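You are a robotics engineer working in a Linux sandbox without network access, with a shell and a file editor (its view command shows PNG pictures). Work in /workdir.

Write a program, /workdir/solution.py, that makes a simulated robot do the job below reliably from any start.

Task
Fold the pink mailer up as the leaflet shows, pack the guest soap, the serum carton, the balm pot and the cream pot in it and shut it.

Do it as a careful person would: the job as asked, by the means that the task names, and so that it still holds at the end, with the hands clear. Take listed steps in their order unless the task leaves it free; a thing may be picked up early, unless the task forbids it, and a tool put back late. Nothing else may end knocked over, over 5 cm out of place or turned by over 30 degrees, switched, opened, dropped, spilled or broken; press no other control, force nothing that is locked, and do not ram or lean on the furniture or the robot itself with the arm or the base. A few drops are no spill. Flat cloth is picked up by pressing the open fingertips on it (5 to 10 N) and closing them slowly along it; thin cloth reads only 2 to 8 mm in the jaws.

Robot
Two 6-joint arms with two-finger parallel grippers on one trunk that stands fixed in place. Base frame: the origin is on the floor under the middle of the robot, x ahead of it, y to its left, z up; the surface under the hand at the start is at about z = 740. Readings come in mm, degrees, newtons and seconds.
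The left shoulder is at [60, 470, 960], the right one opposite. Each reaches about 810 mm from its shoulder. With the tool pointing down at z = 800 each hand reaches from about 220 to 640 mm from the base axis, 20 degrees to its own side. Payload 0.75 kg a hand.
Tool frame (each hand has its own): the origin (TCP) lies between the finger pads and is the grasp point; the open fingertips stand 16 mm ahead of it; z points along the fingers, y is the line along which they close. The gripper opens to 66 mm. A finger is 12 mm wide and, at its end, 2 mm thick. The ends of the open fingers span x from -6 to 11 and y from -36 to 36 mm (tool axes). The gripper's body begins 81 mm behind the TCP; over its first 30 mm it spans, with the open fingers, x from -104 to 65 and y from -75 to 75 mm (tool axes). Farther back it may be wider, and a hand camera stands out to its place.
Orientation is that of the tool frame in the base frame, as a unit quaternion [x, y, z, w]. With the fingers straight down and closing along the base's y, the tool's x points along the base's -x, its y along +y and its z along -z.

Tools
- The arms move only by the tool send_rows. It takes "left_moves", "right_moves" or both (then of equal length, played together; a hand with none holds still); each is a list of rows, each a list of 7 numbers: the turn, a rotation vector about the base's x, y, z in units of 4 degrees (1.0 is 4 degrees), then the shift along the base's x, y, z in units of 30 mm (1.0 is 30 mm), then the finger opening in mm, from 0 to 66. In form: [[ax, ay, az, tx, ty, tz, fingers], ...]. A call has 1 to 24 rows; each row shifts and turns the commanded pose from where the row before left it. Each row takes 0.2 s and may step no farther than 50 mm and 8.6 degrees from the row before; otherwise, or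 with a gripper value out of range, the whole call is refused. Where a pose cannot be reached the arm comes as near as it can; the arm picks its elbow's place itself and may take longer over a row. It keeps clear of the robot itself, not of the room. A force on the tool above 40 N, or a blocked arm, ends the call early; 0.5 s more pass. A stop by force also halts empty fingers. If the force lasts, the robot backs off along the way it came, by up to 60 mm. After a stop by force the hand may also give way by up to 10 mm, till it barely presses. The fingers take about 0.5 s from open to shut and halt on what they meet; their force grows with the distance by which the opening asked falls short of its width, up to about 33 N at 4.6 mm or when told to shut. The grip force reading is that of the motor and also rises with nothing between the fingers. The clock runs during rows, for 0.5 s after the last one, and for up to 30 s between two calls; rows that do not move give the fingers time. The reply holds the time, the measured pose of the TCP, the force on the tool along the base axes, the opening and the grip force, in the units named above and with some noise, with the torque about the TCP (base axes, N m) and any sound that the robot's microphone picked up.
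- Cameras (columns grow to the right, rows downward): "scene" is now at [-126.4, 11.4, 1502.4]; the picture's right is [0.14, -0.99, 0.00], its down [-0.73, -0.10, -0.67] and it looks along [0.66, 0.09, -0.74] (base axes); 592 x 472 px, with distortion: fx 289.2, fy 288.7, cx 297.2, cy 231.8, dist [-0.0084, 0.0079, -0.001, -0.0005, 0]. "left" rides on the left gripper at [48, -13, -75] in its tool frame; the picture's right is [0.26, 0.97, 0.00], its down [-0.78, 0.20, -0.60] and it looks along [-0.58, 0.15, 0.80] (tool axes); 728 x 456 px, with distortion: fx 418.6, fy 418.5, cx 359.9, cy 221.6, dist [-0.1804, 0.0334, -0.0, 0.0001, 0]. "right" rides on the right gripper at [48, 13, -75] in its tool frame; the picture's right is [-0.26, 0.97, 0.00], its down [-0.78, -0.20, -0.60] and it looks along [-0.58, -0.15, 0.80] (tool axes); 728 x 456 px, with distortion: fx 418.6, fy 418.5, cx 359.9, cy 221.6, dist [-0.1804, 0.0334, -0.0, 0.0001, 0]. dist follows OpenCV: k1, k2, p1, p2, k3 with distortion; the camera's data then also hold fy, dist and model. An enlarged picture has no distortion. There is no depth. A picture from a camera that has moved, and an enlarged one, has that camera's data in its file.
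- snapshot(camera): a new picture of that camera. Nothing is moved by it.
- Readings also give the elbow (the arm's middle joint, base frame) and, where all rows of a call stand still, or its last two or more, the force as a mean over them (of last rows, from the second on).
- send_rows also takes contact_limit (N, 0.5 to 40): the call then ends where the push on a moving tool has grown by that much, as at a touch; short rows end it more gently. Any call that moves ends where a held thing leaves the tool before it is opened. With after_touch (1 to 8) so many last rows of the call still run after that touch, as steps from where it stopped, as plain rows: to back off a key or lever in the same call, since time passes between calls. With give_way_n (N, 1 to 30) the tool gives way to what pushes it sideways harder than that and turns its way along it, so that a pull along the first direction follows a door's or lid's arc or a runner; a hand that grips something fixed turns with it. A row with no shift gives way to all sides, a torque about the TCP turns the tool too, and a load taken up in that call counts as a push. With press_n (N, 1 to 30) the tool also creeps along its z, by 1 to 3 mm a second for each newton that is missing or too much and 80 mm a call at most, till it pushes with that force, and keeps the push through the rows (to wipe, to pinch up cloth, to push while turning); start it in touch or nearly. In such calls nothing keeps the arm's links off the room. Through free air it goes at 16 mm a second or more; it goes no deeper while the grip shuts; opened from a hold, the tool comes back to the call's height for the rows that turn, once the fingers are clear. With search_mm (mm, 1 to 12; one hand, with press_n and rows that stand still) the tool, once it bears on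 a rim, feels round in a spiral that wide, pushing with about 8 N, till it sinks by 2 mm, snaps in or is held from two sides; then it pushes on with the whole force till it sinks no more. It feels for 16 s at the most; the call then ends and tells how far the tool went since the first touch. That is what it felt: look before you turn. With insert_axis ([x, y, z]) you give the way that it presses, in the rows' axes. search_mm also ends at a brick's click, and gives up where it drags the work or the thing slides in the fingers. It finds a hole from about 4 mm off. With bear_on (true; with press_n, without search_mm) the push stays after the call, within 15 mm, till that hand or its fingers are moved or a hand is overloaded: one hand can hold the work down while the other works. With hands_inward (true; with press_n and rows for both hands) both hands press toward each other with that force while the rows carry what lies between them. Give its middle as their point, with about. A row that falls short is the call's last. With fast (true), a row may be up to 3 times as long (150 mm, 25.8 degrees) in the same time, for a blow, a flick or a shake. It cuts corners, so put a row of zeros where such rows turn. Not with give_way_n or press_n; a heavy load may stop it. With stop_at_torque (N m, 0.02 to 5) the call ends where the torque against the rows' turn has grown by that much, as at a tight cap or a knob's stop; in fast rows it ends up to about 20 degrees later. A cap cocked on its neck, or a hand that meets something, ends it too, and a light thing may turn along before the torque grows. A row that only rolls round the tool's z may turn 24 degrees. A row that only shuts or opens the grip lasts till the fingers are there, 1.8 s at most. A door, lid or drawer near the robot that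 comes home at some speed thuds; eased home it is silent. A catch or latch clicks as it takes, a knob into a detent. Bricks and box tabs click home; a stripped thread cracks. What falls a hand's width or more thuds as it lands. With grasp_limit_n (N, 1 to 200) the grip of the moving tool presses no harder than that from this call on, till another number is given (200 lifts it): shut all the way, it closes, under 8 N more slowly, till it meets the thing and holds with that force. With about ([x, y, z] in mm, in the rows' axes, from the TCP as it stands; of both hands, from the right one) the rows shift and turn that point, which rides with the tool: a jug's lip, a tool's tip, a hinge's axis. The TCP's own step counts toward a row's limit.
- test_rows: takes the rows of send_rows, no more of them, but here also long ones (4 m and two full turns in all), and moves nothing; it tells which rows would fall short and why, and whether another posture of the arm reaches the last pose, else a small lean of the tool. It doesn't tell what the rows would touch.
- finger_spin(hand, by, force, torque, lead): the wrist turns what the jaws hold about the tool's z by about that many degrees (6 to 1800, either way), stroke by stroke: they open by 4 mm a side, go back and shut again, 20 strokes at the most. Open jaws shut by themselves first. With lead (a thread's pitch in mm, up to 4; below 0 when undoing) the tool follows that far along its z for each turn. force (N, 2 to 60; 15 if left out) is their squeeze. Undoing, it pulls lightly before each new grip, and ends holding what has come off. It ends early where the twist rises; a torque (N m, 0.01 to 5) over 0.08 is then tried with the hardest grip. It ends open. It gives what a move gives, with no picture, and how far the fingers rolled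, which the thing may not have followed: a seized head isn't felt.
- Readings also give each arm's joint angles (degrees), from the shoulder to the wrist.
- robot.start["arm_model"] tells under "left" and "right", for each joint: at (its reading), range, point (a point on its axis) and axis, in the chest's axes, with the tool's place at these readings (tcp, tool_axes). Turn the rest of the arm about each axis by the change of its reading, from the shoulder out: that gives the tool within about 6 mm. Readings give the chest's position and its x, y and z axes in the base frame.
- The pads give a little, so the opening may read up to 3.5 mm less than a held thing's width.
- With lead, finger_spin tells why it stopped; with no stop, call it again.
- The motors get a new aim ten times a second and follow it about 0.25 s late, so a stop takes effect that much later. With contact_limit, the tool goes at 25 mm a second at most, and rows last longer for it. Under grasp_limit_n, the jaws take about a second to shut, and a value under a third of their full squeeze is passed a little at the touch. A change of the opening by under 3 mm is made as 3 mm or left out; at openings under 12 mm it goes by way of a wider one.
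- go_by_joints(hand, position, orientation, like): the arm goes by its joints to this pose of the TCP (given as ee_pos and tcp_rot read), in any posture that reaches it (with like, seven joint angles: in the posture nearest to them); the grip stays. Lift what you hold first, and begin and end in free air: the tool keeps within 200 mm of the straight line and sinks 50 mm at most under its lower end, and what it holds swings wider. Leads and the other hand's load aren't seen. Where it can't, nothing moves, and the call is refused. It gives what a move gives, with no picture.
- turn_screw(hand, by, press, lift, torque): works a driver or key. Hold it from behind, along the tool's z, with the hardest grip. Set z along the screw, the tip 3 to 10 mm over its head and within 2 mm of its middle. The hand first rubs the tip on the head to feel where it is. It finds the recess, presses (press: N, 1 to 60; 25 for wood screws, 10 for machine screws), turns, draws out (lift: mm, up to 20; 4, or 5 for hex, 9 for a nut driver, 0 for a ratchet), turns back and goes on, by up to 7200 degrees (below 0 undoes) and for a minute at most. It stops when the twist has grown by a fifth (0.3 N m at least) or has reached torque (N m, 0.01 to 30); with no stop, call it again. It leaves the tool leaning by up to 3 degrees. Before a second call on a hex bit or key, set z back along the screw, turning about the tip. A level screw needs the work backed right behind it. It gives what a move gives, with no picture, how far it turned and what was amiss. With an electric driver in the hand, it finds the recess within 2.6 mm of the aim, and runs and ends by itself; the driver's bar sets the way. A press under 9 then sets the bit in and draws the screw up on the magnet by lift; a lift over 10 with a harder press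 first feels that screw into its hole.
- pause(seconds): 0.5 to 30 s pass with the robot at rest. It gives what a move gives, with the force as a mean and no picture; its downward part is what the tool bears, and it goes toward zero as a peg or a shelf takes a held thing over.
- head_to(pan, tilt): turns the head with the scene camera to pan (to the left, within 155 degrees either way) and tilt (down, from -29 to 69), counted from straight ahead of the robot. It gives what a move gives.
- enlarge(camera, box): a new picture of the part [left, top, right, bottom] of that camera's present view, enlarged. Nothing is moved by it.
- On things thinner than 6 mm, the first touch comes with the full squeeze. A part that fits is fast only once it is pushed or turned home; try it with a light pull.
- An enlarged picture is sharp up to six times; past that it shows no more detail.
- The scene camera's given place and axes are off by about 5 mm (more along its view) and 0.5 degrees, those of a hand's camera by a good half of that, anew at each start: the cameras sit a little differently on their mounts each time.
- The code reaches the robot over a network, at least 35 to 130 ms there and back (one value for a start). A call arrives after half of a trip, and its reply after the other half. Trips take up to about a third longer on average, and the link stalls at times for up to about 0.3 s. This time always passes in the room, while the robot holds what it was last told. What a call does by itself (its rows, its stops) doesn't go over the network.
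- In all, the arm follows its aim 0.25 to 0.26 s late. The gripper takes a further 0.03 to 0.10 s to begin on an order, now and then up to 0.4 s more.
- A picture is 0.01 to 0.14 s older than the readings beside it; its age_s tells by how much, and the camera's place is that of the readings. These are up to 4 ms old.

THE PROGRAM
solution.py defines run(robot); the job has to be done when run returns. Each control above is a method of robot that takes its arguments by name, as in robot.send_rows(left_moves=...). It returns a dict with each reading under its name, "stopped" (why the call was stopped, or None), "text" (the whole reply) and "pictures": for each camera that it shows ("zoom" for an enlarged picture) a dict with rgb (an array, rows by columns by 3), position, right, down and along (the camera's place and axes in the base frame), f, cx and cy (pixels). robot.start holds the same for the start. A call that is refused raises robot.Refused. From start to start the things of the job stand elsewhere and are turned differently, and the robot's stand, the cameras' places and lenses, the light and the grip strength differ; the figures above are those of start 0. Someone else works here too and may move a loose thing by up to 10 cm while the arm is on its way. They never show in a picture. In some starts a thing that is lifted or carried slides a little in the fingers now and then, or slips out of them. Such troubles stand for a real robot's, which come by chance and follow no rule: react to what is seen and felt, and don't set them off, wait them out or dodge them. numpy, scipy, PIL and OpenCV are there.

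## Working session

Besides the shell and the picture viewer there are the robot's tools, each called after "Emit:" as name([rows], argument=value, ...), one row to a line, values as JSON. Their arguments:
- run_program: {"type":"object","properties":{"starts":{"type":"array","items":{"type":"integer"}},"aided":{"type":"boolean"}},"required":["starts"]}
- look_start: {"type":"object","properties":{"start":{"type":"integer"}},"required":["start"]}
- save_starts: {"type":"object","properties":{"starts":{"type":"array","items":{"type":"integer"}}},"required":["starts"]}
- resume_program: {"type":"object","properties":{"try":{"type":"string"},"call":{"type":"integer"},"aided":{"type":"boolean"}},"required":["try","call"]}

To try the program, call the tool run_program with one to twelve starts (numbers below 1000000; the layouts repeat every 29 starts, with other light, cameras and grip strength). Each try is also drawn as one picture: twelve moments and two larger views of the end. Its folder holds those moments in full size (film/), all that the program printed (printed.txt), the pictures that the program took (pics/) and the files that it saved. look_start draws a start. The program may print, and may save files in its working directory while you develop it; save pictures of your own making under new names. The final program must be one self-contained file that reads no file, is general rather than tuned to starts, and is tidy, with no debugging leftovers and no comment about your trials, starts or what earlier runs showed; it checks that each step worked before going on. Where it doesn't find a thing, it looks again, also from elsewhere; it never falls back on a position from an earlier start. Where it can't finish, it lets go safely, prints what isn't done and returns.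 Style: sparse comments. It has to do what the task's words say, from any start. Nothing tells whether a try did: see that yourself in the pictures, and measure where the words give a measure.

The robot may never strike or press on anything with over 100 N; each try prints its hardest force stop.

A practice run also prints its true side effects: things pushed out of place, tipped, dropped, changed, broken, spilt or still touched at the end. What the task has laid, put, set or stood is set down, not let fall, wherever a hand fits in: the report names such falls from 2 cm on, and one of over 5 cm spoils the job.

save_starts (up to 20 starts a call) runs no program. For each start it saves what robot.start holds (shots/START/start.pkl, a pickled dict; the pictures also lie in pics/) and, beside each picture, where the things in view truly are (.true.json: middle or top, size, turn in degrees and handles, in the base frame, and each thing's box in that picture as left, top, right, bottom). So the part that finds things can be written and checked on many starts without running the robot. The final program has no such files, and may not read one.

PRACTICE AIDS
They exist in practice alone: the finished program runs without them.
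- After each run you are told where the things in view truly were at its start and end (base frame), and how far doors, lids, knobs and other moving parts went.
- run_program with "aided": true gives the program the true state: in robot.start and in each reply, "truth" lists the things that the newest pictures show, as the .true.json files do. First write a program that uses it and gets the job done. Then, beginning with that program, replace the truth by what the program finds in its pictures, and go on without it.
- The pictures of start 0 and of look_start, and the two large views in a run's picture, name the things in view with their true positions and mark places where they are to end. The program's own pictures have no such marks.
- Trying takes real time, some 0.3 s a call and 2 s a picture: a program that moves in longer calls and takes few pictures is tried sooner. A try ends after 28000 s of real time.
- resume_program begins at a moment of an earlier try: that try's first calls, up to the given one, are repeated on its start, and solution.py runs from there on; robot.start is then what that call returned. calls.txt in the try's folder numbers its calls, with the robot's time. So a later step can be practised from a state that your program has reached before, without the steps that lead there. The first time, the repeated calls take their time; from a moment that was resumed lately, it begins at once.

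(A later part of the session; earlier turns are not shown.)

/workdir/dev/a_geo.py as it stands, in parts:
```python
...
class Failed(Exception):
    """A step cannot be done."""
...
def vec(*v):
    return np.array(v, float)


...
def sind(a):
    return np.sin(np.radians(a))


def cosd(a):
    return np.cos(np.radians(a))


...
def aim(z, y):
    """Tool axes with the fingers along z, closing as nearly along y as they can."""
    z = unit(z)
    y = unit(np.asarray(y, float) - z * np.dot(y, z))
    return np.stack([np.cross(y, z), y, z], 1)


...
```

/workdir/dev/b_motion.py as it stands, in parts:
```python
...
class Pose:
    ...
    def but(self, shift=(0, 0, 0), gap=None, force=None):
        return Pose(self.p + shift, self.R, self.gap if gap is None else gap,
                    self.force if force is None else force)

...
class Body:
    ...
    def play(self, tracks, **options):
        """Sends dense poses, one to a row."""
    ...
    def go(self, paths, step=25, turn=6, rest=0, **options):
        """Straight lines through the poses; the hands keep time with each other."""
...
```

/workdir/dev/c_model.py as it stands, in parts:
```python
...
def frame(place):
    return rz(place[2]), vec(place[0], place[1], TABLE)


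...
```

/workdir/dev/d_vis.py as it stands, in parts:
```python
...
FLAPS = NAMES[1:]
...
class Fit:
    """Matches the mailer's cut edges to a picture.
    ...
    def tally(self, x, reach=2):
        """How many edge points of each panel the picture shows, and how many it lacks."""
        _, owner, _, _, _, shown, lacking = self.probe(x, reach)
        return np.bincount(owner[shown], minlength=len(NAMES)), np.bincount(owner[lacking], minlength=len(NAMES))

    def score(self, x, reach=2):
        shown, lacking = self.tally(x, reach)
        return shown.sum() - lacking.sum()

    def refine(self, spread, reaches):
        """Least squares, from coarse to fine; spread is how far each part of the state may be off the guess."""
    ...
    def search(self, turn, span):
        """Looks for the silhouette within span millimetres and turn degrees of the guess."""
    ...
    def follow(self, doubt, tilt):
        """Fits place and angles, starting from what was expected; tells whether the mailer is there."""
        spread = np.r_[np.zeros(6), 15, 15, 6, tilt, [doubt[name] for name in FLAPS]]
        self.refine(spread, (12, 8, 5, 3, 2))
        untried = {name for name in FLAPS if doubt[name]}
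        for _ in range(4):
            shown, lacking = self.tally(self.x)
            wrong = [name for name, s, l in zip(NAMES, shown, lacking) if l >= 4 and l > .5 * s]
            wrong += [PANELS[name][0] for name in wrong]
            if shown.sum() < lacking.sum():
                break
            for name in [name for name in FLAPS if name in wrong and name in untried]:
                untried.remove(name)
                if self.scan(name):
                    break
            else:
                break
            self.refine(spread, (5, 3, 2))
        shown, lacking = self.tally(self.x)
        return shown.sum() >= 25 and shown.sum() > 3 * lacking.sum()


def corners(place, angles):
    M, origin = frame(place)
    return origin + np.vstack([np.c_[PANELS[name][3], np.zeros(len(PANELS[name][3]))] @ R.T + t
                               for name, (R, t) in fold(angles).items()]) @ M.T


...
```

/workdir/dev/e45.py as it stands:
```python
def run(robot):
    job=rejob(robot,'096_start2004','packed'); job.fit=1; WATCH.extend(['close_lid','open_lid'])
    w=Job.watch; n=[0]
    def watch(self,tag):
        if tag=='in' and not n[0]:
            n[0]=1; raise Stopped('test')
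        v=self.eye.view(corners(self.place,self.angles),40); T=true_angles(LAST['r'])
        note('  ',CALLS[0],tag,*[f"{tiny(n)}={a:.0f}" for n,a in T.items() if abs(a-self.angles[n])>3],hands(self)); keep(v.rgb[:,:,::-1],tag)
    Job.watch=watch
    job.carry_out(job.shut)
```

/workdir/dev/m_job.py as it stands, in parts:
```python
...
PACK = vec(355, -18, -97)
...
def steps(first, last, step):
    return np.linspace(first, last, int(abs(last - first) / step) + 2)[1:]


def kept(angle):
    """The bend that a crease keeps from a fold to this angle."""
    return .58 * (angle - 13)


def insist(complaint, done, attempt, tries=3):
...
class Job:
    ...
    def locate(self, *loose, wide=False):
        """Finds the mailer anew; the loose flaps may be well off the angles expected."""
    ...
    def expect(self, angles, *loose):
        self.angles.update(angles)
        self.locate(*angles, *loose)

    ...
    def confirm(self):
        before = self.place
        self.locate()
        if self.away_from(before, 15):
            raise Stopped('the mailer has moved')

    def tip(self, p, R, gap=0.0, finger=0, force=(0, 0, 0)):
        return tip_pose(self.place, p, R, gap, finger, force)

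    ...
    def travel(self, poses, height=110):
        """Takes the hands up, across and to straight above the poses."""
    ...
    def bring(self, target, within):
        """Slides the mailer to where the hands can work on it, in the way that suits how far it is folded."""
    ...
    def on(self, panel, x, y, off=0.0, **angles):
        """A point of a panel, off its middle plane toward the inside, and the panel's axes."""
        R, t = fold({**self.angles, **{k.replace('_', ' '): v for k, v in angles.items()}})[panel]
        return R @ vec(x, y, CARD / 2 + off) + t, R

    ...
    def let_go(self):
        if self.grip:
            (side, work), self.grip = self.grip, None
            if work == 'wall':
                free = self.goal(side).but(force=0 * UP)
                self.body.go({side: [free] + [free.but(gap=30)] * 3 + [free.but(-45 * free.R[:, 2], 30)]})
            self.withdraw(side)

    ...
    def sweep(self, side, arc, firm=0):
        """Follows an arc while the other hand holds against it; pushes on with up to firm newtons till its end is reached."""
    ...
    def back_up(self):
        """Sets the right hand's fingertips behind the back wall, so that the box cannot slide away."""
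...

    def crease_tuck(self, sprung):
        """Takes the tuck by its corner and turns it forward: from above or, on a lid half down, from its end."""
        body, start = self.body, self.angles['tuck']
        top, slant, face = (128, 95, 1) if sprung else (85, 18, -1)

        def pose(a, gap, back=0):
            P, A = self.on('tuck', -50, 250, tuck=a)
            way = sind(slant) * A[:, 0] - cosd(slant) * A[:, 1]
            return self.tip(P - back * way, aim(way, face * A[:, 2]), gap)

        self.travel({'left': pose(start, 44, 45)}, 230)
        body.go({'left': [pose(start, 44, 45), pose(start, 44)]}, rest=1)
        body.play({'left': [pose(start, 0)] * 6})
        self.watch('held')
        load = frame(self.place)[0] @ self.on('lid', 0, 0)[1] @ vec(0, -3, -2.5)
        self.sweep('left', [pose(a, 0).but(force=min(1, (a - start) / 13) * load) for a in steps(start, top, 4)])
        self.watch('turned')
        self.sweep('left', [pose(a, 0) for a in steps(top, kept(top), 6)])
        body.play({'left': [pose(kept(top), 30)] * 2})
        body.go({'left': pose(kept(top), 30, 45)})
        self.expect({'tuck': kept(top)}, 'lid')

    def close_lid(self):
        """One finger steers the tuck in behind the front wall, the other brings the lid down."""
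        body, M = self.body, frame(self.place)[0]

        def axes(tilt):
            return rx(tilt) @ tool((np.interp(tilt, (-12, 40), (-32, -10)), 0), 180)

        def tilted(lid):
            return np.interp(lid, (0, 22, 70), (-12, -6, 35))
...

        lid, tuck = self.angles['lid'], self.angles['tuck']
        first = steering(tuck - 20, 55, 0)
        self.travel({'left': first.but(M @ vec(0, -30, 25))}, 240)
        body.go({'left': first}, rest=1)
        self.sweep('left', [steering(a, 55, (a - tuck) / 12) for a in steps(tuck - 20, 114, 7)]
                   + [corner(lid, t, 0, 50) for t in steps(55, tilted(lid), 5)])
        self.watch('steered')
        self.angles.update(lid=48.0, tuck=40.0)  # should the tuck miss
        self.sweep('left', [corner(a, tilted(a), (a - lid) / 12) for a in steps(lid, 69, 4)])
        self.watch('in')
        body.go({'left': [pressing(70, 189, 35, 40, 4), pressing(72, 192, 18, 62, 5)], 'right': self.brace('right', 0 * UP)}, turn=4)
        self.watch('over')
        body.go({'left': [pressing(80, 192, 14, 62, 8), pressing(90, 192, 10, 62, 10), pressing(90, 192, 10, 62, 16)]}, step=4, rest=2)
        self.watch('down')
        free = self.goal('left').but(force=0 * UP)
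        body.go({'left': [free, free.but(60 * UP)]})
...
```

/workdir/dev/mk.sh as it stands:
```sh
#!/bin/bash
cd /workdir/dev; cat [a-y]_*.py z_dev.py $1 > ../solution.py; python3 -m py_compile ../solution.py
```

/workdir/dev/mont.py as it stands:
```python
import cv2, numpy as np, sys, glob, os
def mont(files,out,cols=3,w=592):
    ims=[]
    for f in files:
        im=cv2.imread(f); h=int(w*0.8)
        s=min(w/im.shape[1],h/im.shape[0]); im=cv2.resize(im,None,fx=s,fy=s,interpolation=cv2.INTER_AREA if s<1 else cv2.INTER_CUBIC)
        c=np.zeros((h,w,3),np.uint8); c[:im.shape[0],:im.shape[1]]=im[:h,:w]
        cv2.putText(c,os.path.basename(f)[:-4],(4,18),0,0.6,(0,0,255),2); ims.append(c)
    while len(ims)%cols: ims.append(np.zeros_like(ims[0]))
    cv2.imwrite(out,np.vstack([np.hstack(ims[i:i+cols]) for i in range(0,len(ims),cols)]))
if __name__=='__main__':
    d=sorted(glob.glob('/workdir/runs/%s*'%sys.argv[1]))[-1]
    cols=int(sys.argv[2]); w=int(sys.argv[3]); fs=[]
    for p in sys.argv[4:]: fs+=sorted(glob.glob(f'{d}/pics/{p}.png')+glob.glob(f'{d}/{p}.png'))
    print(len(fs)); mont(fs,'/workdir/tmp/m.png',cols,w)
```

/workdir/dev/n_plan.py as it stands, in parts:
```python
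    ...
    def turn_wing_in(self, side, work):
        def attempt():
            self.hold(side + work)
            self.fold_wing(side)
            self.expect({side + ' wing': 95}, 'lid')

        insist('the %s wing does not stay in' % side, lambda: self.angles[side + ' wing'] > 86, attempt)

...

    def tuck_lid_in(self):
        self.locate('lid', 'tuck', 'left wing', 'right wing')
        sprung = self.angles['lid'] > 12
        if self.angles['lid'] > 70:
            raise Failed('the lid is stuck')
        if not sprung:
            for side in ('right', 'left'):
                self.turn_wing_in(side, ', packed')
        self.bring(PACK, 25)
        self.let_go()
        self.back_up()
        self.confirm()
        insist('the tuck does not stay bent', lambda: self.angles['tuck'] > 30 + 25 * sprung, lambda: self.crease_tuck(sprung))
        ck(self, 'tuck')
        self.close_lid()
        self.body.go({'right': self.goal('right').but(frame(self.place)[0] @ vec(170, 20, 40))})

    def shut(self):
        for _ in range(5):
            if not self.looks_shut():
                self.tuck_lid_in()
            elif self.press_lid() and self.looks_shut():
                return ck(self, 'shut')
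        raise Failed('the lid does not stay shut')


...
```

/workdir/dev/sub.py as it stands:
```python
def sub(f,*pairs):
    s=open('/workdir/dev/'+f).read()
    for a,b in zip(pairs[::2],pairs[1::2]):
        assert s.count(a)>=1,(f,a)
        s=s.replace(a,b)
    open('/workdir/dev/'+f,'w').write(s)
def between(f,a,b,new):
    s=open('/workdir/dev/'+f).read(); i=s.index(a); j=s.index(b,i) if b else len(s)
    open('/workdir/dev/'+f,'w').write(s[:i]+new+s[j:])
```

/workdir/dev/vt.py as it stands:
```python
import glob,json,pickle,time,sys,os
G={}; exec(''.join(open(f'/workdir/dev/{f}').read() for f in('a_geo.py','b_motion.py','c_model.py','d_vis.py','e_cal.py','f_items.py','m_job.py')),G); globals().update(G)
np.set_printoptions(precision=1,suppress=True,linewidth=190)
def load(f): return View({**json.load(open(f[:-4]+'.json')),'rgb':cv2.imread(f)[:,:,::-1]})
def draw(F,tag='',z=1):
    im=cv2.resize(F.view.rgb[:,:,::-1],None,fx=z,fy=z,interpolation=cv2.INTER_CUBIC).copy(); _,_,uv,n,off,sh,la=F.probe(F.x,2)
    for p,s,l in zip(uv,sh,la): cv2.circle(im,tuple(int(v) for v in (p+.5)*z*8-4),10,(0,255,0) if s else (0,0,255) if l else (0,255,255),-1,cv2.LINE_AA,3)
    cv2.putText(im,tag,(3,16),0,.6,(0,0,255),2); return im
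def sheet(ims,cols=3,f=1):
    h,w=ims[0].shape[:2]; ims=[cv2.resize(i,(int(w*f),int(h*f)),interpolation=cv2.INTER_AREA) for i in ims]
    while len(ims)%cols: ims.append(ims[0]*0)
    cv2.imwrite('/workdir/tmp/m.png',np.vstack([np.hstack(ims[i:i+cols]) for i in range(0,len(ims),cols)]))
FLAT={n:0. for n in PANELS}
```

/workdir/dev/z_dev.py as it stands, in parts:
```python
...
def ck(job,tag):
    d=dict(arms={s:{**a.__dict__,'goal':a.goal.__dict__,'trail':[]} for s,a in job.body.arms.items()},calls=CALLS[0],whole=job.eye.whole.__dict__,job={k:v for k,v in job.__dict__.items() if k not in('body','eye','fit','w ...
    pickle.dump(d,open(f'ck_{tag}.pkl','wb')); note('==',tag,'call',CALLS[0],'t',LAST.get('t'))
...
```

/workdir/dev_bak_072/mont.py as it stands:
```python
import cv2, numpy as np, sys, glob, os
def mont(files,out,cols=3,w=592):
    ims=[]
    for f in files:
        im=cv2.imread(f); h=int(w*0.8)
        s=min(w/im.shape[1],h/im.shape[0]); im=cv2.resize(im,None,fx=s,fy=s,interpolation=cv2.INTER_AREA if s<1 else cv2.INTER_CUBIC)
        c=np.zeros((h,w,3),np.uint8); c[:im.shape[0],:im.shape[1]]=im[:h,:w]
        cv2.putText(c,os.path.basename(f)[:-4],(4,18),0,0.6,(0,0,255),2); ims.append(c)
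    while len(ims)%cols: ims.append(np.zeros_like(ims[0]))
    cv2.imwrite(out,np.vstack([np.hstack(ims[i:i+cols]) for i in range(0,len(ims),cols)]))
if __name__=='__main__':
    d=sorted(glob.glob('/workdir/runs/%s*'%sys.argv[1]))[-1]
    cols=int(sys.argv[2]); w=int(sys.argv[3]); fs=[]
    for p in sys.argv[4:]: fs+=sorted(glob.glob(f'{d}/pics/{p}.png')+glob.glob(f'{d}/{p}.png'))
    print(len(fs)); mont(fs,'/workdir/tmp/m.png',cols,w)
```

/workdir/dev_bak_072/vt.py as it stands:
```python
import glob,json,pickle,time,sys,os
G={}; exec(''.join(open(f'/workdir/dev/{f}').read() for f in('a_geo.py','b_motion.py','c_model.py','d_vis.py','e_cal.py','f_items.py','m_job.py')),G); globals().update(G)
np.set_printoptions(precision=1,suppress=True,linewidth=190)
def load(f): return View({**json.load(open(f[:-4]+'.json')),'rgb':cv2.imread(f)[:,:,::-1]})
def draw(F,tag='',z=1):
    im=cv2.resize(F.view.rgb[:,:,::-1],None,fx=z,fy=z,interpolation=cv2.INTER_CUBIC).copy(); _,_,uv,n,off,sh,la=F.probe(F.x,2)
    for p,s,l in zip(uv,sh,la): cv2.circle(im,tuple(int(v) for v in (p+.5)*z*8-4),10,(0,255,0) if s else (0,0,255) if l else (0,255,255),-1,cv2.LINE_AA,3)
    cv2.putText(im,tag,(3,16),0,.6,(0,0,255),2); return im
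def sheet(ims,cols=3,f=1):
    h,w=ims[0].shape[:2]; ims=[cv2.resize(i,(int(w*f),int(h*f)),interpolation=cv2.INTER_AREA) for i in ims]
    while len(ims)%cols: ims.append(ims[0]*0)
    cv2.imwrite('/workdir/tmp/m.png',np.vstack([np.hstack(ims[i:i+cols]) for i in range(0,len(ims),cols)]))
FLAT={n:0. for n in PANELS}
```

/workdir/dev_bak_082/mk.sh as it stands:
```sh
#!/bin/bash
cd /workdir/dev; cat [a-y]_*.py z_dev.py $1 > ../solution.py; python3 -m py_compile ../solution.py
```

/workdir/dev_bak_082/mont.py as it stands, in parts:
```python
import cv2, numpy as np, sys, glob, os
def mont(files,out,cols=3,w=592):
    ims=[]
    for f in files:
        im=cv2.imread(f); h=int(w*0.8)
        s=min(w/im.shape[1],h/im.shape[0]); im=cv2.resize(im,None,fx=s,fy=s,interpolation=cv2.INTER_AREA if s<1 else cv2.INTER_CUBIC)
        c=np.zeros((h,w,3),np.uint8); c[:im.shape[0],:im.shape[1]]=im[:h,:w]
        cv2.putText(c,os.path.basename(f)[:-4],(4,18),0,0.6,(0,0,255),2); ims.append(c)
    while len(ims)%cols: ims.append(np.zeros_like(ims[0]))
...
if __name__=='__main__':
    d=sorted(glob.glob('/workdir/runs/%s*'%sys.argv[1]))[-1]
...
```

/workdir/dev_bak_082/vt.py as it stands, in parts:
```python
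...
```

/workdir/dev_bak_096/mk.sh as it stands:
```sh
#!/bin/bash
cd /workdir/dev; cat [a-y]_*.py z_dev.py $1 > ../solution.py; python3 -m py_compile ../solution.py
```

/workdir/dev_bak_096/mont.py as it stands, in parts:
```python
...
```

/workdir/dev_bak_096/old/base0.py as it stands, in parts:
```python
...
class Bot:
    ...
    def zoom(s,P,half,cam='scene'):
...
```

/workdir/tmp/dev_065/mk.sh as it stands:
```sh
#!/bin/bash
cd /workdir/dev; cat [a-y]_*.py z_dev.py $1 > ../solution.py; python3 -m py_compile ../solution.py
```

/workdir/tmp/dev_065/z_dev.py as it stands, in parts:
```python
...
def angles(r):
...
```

```bash
cd /workdir/dev; sed -n '/down/,$p' ../runs/103_start2004/out.txt | sed -E 's/ (Rtop|Ltop|Rinner)=[0-9/]+//g' | cut -c1-160; ls ../runs/103_start2004/v/*side*
```

```text
   495 down tuck=20 lid=88 l:m[-4 -2  2]F[-5 -4 21]g62 r:m[ 3  6 -1]F[ 1 -1  0]g0
shut? True 31 0 [ 365.9  -20.4 -103.9] None
501 tuck_lid_in [ 364  -21 -104] e[-5.5 -1.8 -0.3] 185-4 lid=54 tuck=38 Lwing=81 Rwing=95/95~10 
509 confirm [ 364  -21 -104] e[-5.7 -1.7 -0.3] 171-4 Lwing=81/94 r:m[ 0  1 -2]F[-2  2 -1]g0
   513 held Lwing=94 r:m[ 0  1 -1]F[-2  2 -2]g0
   515 turned Lwing=88 tuck=89 lid=65 l:m[-3 -5 -3]F[ -5 -10   2]g8 r:m[ 8 11 -2]F[4 7 3]g0
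521 expect LOST {'back': 89.3, 'left wing': 94.5, 'left top': 86.9, 'left inner': 92.4, 'right inner': 98.5, 'lid': 51.8, 'tuck': 43.7, 'right outer': 89.6, 'ri
STOPPED the mailer is not to be seen
535 carry_out [ 376  -32 -115] e[-5.2 -1.6 -0.2] 203-7 fr=90 bk=89 lid=51 tuck=61~8 LfrE=90 LbkE=90 Louter=90 Linner=90 Lwing=73 RfrE=90 RbkE=90 Router=90/90 Rw
shut? True 31 0 [ 377.   -32.7 -115.1] None
538 tuck_lid_in [ 376  -32 -115] e[-5.1 -1.4 -0.2] 223-12 lid=51 tuck=45 Lwing=73 Rwing=68/94 
STOPPED the right arm cannot reach [ 306. -111.  848.]
554 carry_out [ 392  -29 -108] e[-4.5 -1.7 -0. ] 247-13 fr=90 bk=89 lid=41 tuck=47 LfrE=90 LbkE=90 Louter=90 Linner=90 Lwing=77 RfrE=90/90 RbkE=90 Router=90/90 
shut? True 40 0 [ 392.7  -28.7 -108.3] None
557 tuck_lid_in [ 393  -29 -108] e[-4.4 -1.6 -0.1] 252-11 lid=41 tuck=47 Lwing=77 Rwing=84/94 
571 slide [357 -16 -96] e[-4.2 -2.1 -0.1] 180-9 Lwing=81/95 Rwing=84/94 
580 confirm [357 -15 -96] e[-4.2 -0.8 -0.1] 168-8 Lwing=83/95 Rwing=84/94 r:m[-1  0 -1]F[-2  4 -2]g0
   586 held Lwing=94 Rwing=94 r:m[-1 -1  0]F[-2  3 -2]g0
   588 turned Lwing=88 tuck=90 lid=65 l:m[-1 -7 -6]F[-4 -9  1]g6 r:m[ 6  8 -2]F[2 7 2]g0
592 expect [ 357  -20 -107] e[-5.  -1.5 -0.6] 198-6 lid=49/48 tuck=56/50~5 Lwing=83/94 Rwing=84/94 r:m[0 6 1]F[ 0  1 -2]g0
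== tuck call 592 t 1154.4
   598 steered tuck=94 lid=66 Lwing=94 Rwing=94 l:m[ 2 -2  2]F[ 0 -8  2]g51 r:m[ 3  3 -3]F[1 3 0]g0
   600 in tuck=73 lid=82 Lwing=94 Rwing=94 l:m[-2 -2 -4]F[-1 -4  2]g38 r:m[ 2 10  0]F[-1  5 -1]g0
   602 over tuck=54 lid=80 Lwing=94 Rwing=94 l:m[-3 -5 -9]F[-1 -1  0]g62 r:m[0 7 1]F[-1  1 -1]g0
   604 down tuck=35 lid=87 Lwing=94 Rwing=94 l:m[-1 -2  3]F[-4 -4 18]g61 r:m[1 8 1]F[-2  2 -1]g0
shut? True 29 0 [ 362.   -28.  -111.7] None
side? False 157 52 [ 362.7  -28.2 -111.7]
614 tuck_lid_in [ 359  -27 -112] e[-7.6 -1.2 -0.4] 225-4 lid=58 tuck=40~4 Lwing=75 Rwing=82/94 
STOPPED the right arm cannot reach [ 280. -104.  862.]
633 carry_out [ 361  -27 -112] e[-5.7 -1.5 -0.3] 205-8 fr=90 bk=89 lid=57 tuck=42~3 LfrE=90 LbkE=90 Louter=90 Linner=90 Lwing=76 RfrE=90 RbkE=90 Router=90/90 Rw
shut? True 29 0 [ 362.1  -27.6 -111.7] None
side? False 158 53 [ 362.5  -28.  -111.7]
640 tuck_lid_in [ 361  -27 -112] e[-5.7 -1.4 -0.2] 208-11 lid=56 tuck=42 Lwing=76 Rwing=79/94 
STOPPED the right arm cannot reach [ 282. -105.  862.]
659 carry_out [ 361  -27 -112] e[-5.8 -1.5 -0.3] 203-11 fr=90 bk=89 lid=57 tuck=42~3 LfrE=90 LbkE=90 Louter=90 Linner=90 Lwing=76 RfrE=90 RbkE=90 Router=90/90 R
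shut? True 29 0 [ 362.1  -27.6 -111.7] None
side? False 139 53 [ 362.9  -27.8 -111.7]
666 tuck_lid_in [ 361  -27 -112] e[-5.7 -1.3 -0.3] 203-10 lid=57 tuck=43~3 Lwing=76 Rwing=78/94 
STOPPED the right arm cannot reach [ 282. -104.  862.]
../runs/103_start2004/v/613_side.png
../runs/103_start2004/v/639_side.png
../runs/103_start2004/v/665_side.png
```

```bash
cd /workdir/dev; python3 mont.py 103 3 430 'v/586*' 'v/588*' 'v/613*'
```

```text
3
```

View /workdir/tmp/m.png

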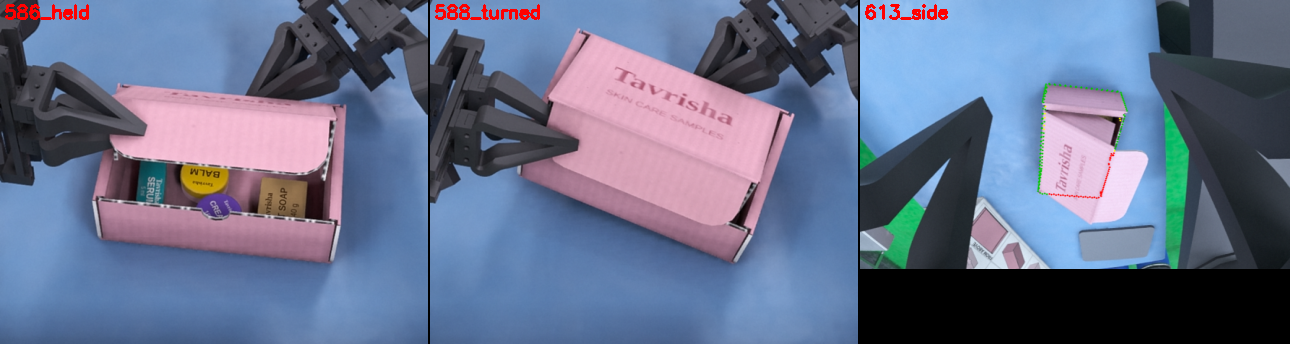

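```bash
cd /workdir/dev; python3 - <<'E'
from sub import *
between('m_job.py',"    def crease_tuck(self, sprung):","    def close_lid(self",'''    def crease_tuck(self, top=85):
        """Takes the tuck by its corner and turns it forward."""
        body, start = self.body, self.angles['tuck']

        def pose(a, gap, back=0):
            P, A = self.on('tuck', -50, 250, tuck=a)
            way = sind(18) * A[:, 0] - cosd(18) * A[:, 1]
            return self.tip(P - back * way, aim(way, -A[:, 2]), gap)

        self.travel({'left': pose(start, 44, 45)}, 230)
        body.go({'left': pose(start, 44)}, rest=1)
        body.play({'left': [pose(start, 0)] * 6})
        self.watch('held')
        load = frame(self.place)[0] @ vec(0, 2.5, -3)
        self.sweep('left', [pose(a, 0).but(force=min(1, (a - start) / 13) * load) for a in steps(start, top, 4)])
        self.watch('turned')
        self.sweep('left', [pose(a, 0) for a in steps(top, kept(top), 6)])
        body.play({'left': [pose(kept(top), 30)] * 2})
        body.go({'left': pose(kept(top), 30, 45)})
        self.expect({'tuck': kept(top)}, 'lid')

''')
between('n_plan.py',"    def tuck_lid_in(self):","        ck(self, 'tuck')",'''    def tuck_lid_in(self):
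        self.locate('lid', 'tuck', 'left wing', 'right wing')
        if self.angles['lid'] > 70:
            raise Failed('the lid is stuck')
        if self.angles['lid'] < 12:
            for side in ('right', 'left'):
                self.turn_wing_in(side, ', packed')
        self.bring(PACK, 25)
        self.let_go()
        self.back_up()
        self.confirm()
        insist('the tuck does not stay bent', lambda: self.angles['tuck'] > 30, self.crease_tuck)
''')
sub('m_job.py',"self.angles.update(lid=48.0, tuck=40.0)  # should the tuck miss","self.angles.update(lid=45.0, tuck=52.0)  # should it spring up again")
sub('n_plan.py',"""        for _ in range(5):
            if not self.looks_shut""","""        for _ in range(4):
            if not self.looks_shut""")
E
./mk.sh e45.py
```

```text
(no output)
```

Emit:
resume_program(try="096_start2004", call=463, aided=true)

```text
start 2004: the program crashed; ended at 976 s after 46 calls; force stops 0; side effects: none; picture: runs/104_start2004/film.png
truly, at the start (base frame, mm): pink mailer middle [360.0, -47.0, 741.0], turned -75.0 degrees; guest soap middle [314.0, 436.0, 758.0], turned -95.0 degrees; pink mailer inside top [364.0, -46.0, 743.0], turned -75.0 degrees; serum carton middle [396.0, 335.0, 759.0], turned -104.0 degrees; balm pot middle [301.0, 344.0, 757.0], turned -89.0 degrees; cream pot middle [409.0, 424.0, 759.0], turned -111.0 degrees; pink mailer left front ear middle [249.0, 42.0, 741.0], turned to -0.0 degrees (shut 90.0, open 0.0); pink mailer front wall middle [278.0, -69.0, 741.0], turned to 0.0 degrees (shut 90.0, open 0.0); pink mailer left outer wall middle [328.0, 71.0, 741.0], turned to -0.0 degrees (shut 90.0, open 0.0); pink mailer left wall top middle [319.0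, 102.0, 741.0], turned to 0.0 degrees (shut 90.0, open 0.0); pink mailer left inner wall middle [311.0, 133.0, 741.0], turned to 0.0 degrees (shut 90.0, open 0.0); pink mailer left back ear middle [411.0, 86.0, 741.0], turned to 0.0 degrees (shut 90.0, open 0.0); sample board middle [354.0, 384.0, 744.0], turned -99.0 degrees; pink mailer back wall middle [443.0, -24.0, 741.0], turned to -0.0 degrees (shut 90.0, open 0.0); pink mailer right front ear middle [309.0, -180.0, 741.0], turned to -0.0 degrees (shut 90.0, open 0.0); pink mailer right outer wall middle [393.0, -165.0, 741.0], turned to -0.0 degrees (shut 90.0, open 0.0)
truly, at the end (base frame, mm): pink mailer middle [342.0, -7.0, 741.0], turned -96.0 degrees; guest soap middle [331.0, -54.0, 753.0], turned -8.0 degrees; pink mailer inside top [346.0, -7.0, 743.0], turned -96.0 degrees; serum carton middle [341.0, 50.0, 754.0], turned 178.0 degrees; balm pot middle [370.0, 2.0, 752.0], turned 78.0 degrees; cream pot middle [320.0, 0.0, 754.0], turned -153.0 degrees; orange cloth middle [394.0, -524.0, 765.0], its own corners [[480.0, -498.0, 745.0], [462.0, -568.0, 745.0], [428.0, -565.0, 750.0], [333.0, -440.0, 745.0]], 26% lying open; sample board middle [354.0, 384.0, 744.0], turned -99.0 degrees; cloth tray middle [410.0, -525.0, 752.0], turned -90.0 degrees; pink mailer right lid wing middle [342.0, -88.0, 836.0], turned to 94.6 degrees (shut 90.0, open 0.0); pink mailer right wall top middle [333.0, -97.0, 800.0], turned to 80.7 degrees (shut 90.0, open 0.0); pink mailer left lid wing middle [358.0, 72.0, 836.0], turned to 94.4 degrees (shut 90.0, open 0.0); mailer leaflet middle [695.0, 308.0, 873.0], turned -86.0 degrees
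truly, parts that move: pink mailer left front ear turns from 90 (shut) to 0 (open) degrees: -0 at the start, -0 to -0 on the way, -0 at the end; pink mailer front wall turns from 90 (shut) to 0 (open) degrees: 0 at the start, 0 to 89.7 on the way, 89.7 at the end; pink mailer left outer wall turns from 90 (shut) to 0 (open) degrees: -0 at the start, -0 to -0 on the way, -0 at the end; pink mailer left wall top turns from 90 (shut) to 0 (open) degrees: 0 at the start, 0 to 86.8 on the way, 86.8 at the end; pink mailer left inner wall turns from 90 (shut) to 0 (open) degrees: 0 at the start, 0 to 92.5 on the way, 92.5 at the end; pink mailer left back ear turns from 90 (shut) to 0 (open) degrees: 0 at the start, 0 to 0 on the way, 0 at the end; pink mailer back wall turns from 90 (shut) to 0 (open) degrees: -0 at the start, -0 to 91.3 on the way, 91.1 at the end; pink mailer right front ear turns from 90 (shut) to 0 (open) degrees: -0 at the start, -0 to 89.5 on the way, 89.5 at the end
Traceback (most recent call last):
  File "solution.py", line 1967, in run
    job.carry_out(job.shut)
    ~~~~~~~~~~~~~^^^^^^^^^^
  File "solution.py", line 1613, in carry_out
    return stage()
  File "solution.py", line 1858, in shut
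    self.tuck_lid_in()
    ~~~~~~~~~~~~~~~~^^
  File "solution.py", line 1842, in tuck_lid_in
    raise Failed('the lid is stuck')
<run_path>.Failed: the lid is stuck
```

```bash
cd /workdir/dev; sed -n '/STOPPED/,$p' ../runs/104_start2004/out.txt | sed -E 's/ (Rtop|Ltop|Rinner)=[0-9/]+//g' | cut -c1-160; ls ../runs/104_start2004/v/*side*
```

```text
STOPPED test
506 carry_out [353  -9 -96] e[10.3 -1.8 -0. ] 99-21 fr=90 bk=89 lid=89~5 tuck=54~9 LfrE=90 LbkE=90 Louter=90 Linner=90 Lwing=94/94~10 RfrE=90 RbkE=90 Router=90 
shut? False 32 0 [337.1  -8.4 -95.7] None
509 tuck_lid_in [352 -11 -96] e[10.2 -3.9  0.4] 110-32 lid=90~6 tuck=56~8 Lwing=94/94~10 Rwing=96/95~10 ls: cannot access '../runs/104_start2004/v/*side*': No such file or directory
```

```bash
cd /workdir/dev; cat > v31.py <<'E'
from vt import *
import re
for d in sorted(glob.glob('/workdir/runs/099*')+glob.glob('/workdir/runs/10[0-4]*')):
    pics={}
    for f in glob.glob(d+'/pics/*zoom.json'):
        j=json.load(open(f)); pics.setdefault((round(j['cx'],1),round(j['cy'],1),round(j['f'],1),j.get('age_s')),[]).append(f)
    for l in open(d+'/out.txt'):
        m=re.match(r'(\d+) (carry_out|tuck_lid_in)',l)
        if not m or int(m[1])<490: continue
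        D=pickle.load(open(f'{d}/v/{m[1]}.pkl','rb')); j=D['picture']
        f=pics[(round(j['cx'],1),round(j['cy'],1),round(j['f'],1),j.get('age_s'))][0]
        v=load(f[:-5]+'.png'); v.R,v.t=D['R'],D['t']; t0=time.time()
        A={**D['angles'],'left wing':95.,'right wing':95.}
        fits=[Fit(v,D['place'],{**A,'lid':lid,'tuck':tuck}) for lid,tuck in product(range(15,61,15),(35,65))]
        for F in fits:
            F.search(12,50); F.refine(np.r_[np.zeros(6),15,15,6,0,[10*(n in('lid','tuck')) for n in FLAPS]],(12,8,5,3,2))
        F=max(fits,key=lambda F:F.score(F.x)); a=dict(zip(FLAPS,F.x[10:])); s,k=F.tally(F.x)
        print(d[-13:-10],m[1],F.x[6:9]-D['true_place'],s.sum(),k.sum(),'%.0f/%s %.0f/%s'%(a['lid'],D['truth'].get('lid'),a['tuck'],D['truth'].get('tuck')),'was %.0f %.0f'%(D['found'][1]['lid'],D['found'][1]['tuck']),'%.1fs'%(time.time()-t0))
E
python3 v31.py
```

```text
099 508 [-4.  -1.9 -0.2] 194 2 32/None 73/None was 33 68 0.7s
099 511 [-4.6 -1.7 -0.6] 181 2 32/None 70/None was 32 71 0.8s
100 505 [-3.9 -1.9 -0.8] 200 32 34/None 29/None was 34 67 0.8s
100 508 [-4.1 -1.4 -0.5] 165 0 34/None 69/None was 34 70 0.8s
101 501 [-4.7 -1.5 -0.3] 189 7 54/None 36/None was 54 66 0.7s
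102 501 [-4.8 -1.6 -0.1] 218 10 40/None 52/None was 44 36 0.7s
102 545 [-5.2 -1.8 -0. ] 180 15 37/None 69/None was 54 40 0.6s
102 588 [-5.7 -1.9  0.1] 166 7 55/None 38/None was 73 39 0.6s
103 501 [-11.6   2.8   2.4] 99 26 49/None 64/None was 54 38 0.6s
103 535 [-4.8 -1.7 -0.2] 201 5 52/None 42/None was 51 61 0.7s
103 538 [-4.6 -1.6 -0.2] 205 5 52/None 42/None was 51 45 0.7s
103 554 [-4.3 -1.7  0. ] 246 4 41/None 47/None was 41 47 0.7s
103 557 [-4.3 -1.7 -0.1] 248 4 41/None 47/None was 41 47 0.8s
103 614 [-5.3 -1.9 -0.4] 197 5 56/None 41/None was 58 40 0.7s
103 633 [-5.  -1.7 -0.3] 195 10 56/None 41/None was 57 42 0.7s
103 640 [-5.  -1.6 -0.3] 193 10 56/None 41/None was 56 42 0.5s
103 659 [-5.  -1.7 -0.3] 193 10 56/None 41/None was 57 42 0.5s
103 666 [-5.  -1.6 -0.2] 193 10 56/None 41/None was 57 43 0.5s
104 506 [-5.3 -0.4 -0. ] 173 1 33/None 74/None was 89 54 0.5s
104 509 [-5.2 -1.   0.1] 183 1 33/None 69/None was 90 56 0.5s
```

```bash
cd /workdir/dev; python3 - <<'E'
from sub import *
between('n_plan.py',"    def tuck_lid_in(self):","        self.bring(PACK, 25)",'''    def find_sprung_lid(self):
        view = self.eye.view(corners(self.place, self.angles), 60)
        fits = [Fit(view, self.place, {**self.angles, 'lid': lid, 'tuck': tuck})
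                for lid, tuck in product(range(10, 91, 8), (30, 50, 70))]
        for fit in fits:
            fit.search(21, 70)
            fit.refine(np.r_[np.zeros(6), 15, 15, 6, 0, [10 * (name in ('lid', 'tuck')) for name in FLAPS]], (12, 8, 5, 3, 2))
        best = max(fits, key=lambda fit: fit.score(fit.x)).x
        self.place, self.angles = best[6:9], dict(zip(FLAPS, best[10:]))
        if self.angles['lid'] > 70:
            raise Failed('the lid is stuck')

    def tuck_lid_in(self):
        if self.angles['lid'] > 12:
            self.find_sprung_lid()
        else:
            self.locate('lid', 'tuck', 'left wing', 'right wing')
            for side in ('right', 'left'):
                self.turn_wing_in(side, ', packed')
''')
E
./mk.sh e45.py
```

```text
(no output)
```

Emit:
resume_program(try="096_start2004", call=463, aided=true)

```text
start 2004: the program ran to its end; ended at 1076 s after 87 calls; force stops 0; side effects: none; picture: runs/105_start2004/film.png
truly, at the start (base frame, mm): pink mailer middle [360.0, -47.0, 741.0], turned -75.0 degrees; guest soap middle [314.0, 436.0, 758.0], turned -95.0 degrees; pink mailer inside top [364.0, -46.0, 743.0], turned -75.0 degrees; serum carton middle [396.0, 335.0, 759.0], turned -104.0 degrees; balm pot middle [301.0, 344.0, 757.0], turned -89.0 degrees; cream pot middle [409.0, 424.0, 759.0], turned -111.0 degrees; pink mailer left front ear middle [249.0, 42.0, 741.0], turned to -0.0 degrees (shut 90.0, open 0.0); pink mailer front wall middle [278.0, -69.0, 741.0], turned to 0.0 degrees (shut 90.0, open 0.0); pink mailer left outer wall middle [328.0, 71.0, 741.0], turned to -0.0 degrees (shut 90.0, open 0.0); pink mailer left wall top middle [319.0, 102.0, 741.0], turned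 to 0.0 degrees (shut 90.0, open 0.0); pink mailer left inner wall middle [311.0, 133.0, 741.0], turned to 0.0 degrees (shut 90.0, open 0.0); pink mailer left back ear middle [411.0, 86.0, 741.0], turned to 0.0 degrees (shut 90.0, open 0.0); sample board middle [354.0, 384.0, 744.0], turned -99.0 degrees; pink mailer back wall middle [443.0, -24.0, 741.0], turned to -0.0 degrees (shut 90.0, open 0.0); pink mailer right front ear middle [309.0, -180.0, 741.0], turned to -0.0 degrees (shut 90.0, open 0.0); pink mailer right outer wall middle [393.0, -165.0, 741.0], turned to -0.0 degrees (shut 90.0, open 0.0)
truly, at the end (base frame, mm): pink mailer middle [335.0, -8.0, 741.0], turned -96.0 degrees; orange cloth middle [394.0, -524.0, 765.0], its own corners [[480.0, -498.0, 745.0], [462.0, -568.0, 745.0], [428.0, -565.0, 750.0], [333.0, -440.0, 745.0]], 26% lying open; sample board middle [354.0, 384.0, 744.0], turned -99.0 degrees; cloth tray middle [410.0, -525.0, 752.0], turned -90.0 degrees; pink mailer right wall top middle [325.0, -98.0, 800.0], turned to 80.7 degrees (shut 90.0, open 0.0); mailer leaflet middle [695.0, 308.0, 873.0], turned -86.0 degrees
truly, parts that move: pink mailer left front ear turns from 90 (shut) to 0 (open) degrees: -0 at the start, -0 to 89.5 on the way, 89.5 at the end; pink mailer front wall turns from 90 (shut) to 0 (open) degrees: 0 at the start, 0 to 89.7 on the way, 89.3 at the end; pink mailer left outer wall turns from 90 (shut) to 0 (open) degrees: -0 at the start, -0 to 89.5 on the way, 89.5 at the end; pink mailer left wall top turns from 90 (shut) to 0 (open) degrees: 0 at the start, 0 to 86.8 on the way, 86.8 at the end; pink mailer left inner wall turns from 90 (shut) to 0 (open) degrees: 0 at the start, 0 to 92.5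 on the way, 92.5 at the end; pink mailer left back ear turns from 90 (shut) to 0 (open) degrees: 0 at the start, 0 to 0 on the way, 0 at the end; pink mailer back wall turns from 90 (shut) to 0 (open) degrees: -0 at the start, -0 to 91.3 on the way, 90.9 at the end; pink mailer right front ear turns from 90 (shut) to 0 (open) degrees: -0 at the start, -0 to 89.5 on the way, 89.5 at the end
```

```bash
cd /workdir/dev; sed -n '/STOPPED/,$p' ../runs/105_start2004/out.txt | sed -E 's/ (Rtop|Ltop|Rinner)=[0-9/]+//g' | cut -c1-160; ls ../runs/105_start2004/v/*side*
```

```text
STOPPED test
504 carry_out [353  -9 -95] e[ 7.  -1.8 -0.1] 102-19 fr=90 bk=89 lid=84~3 tuck=53~10 LfrE=90 LbkE=90 Louter=90 Linner=90 Lwing=95/94~10 RfrE=90 RbkE=90 Router=9
shut? False 32 0 [341.6  -8.6 -94.9] None
516 confirm [341  -9 -95] e[-5.4 -1.6  0.1] 161-5 r:m[-1  3  0]F[-3  4 -2]g0
== tuck call 516 t 1000.5
   520 steered tuck=128 lid=28 l:m[-6  9  0]F[-2 -3  2]g50 r:m[-2 -4 -1]F[-1  3 -1]g0
   522 in tuck=128 lid=64 l:m[-4  6  1]F[ 0 -1  3]g38 r:m[-5 -5  1]F[-1  1  0]g0
   524 over tuck=102 lid=71 l:m[-1  1 -4]F[2 2 1]g62 r:m[0 3 2]F[ 0  0 -2]g0
   526 down tuck=88 lid=91 l:m[-2 -1 -2]F[ 1  1 10]g62 r:m[0 3 2]F[ 0  0 -2]g0
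shut? True 57 0 [329.   -8.6 -96.6] None
side? True 196 2 [328.9  -8.1 -96.4]
proud -4.721262200793376 l:m[-2  0  0]F[-3 -2 20]g0
shut? True 57 0 [329.5  -9.8 -96.5] None
side? True 194 3 [329.9  -9.9 -96.4]
== shut call 550 t 1075.5
../runs/105_start2004/v/535_side.png
../runs/105_start2004/v/550_side.png
```

```bash
cd /workdir/dev; ./mk.sh e2.py; rm -rf /workdir/dev_bak_105; cp -r /workdir/dev /workdir/dev_bak_105
```

```text
(no output)
```

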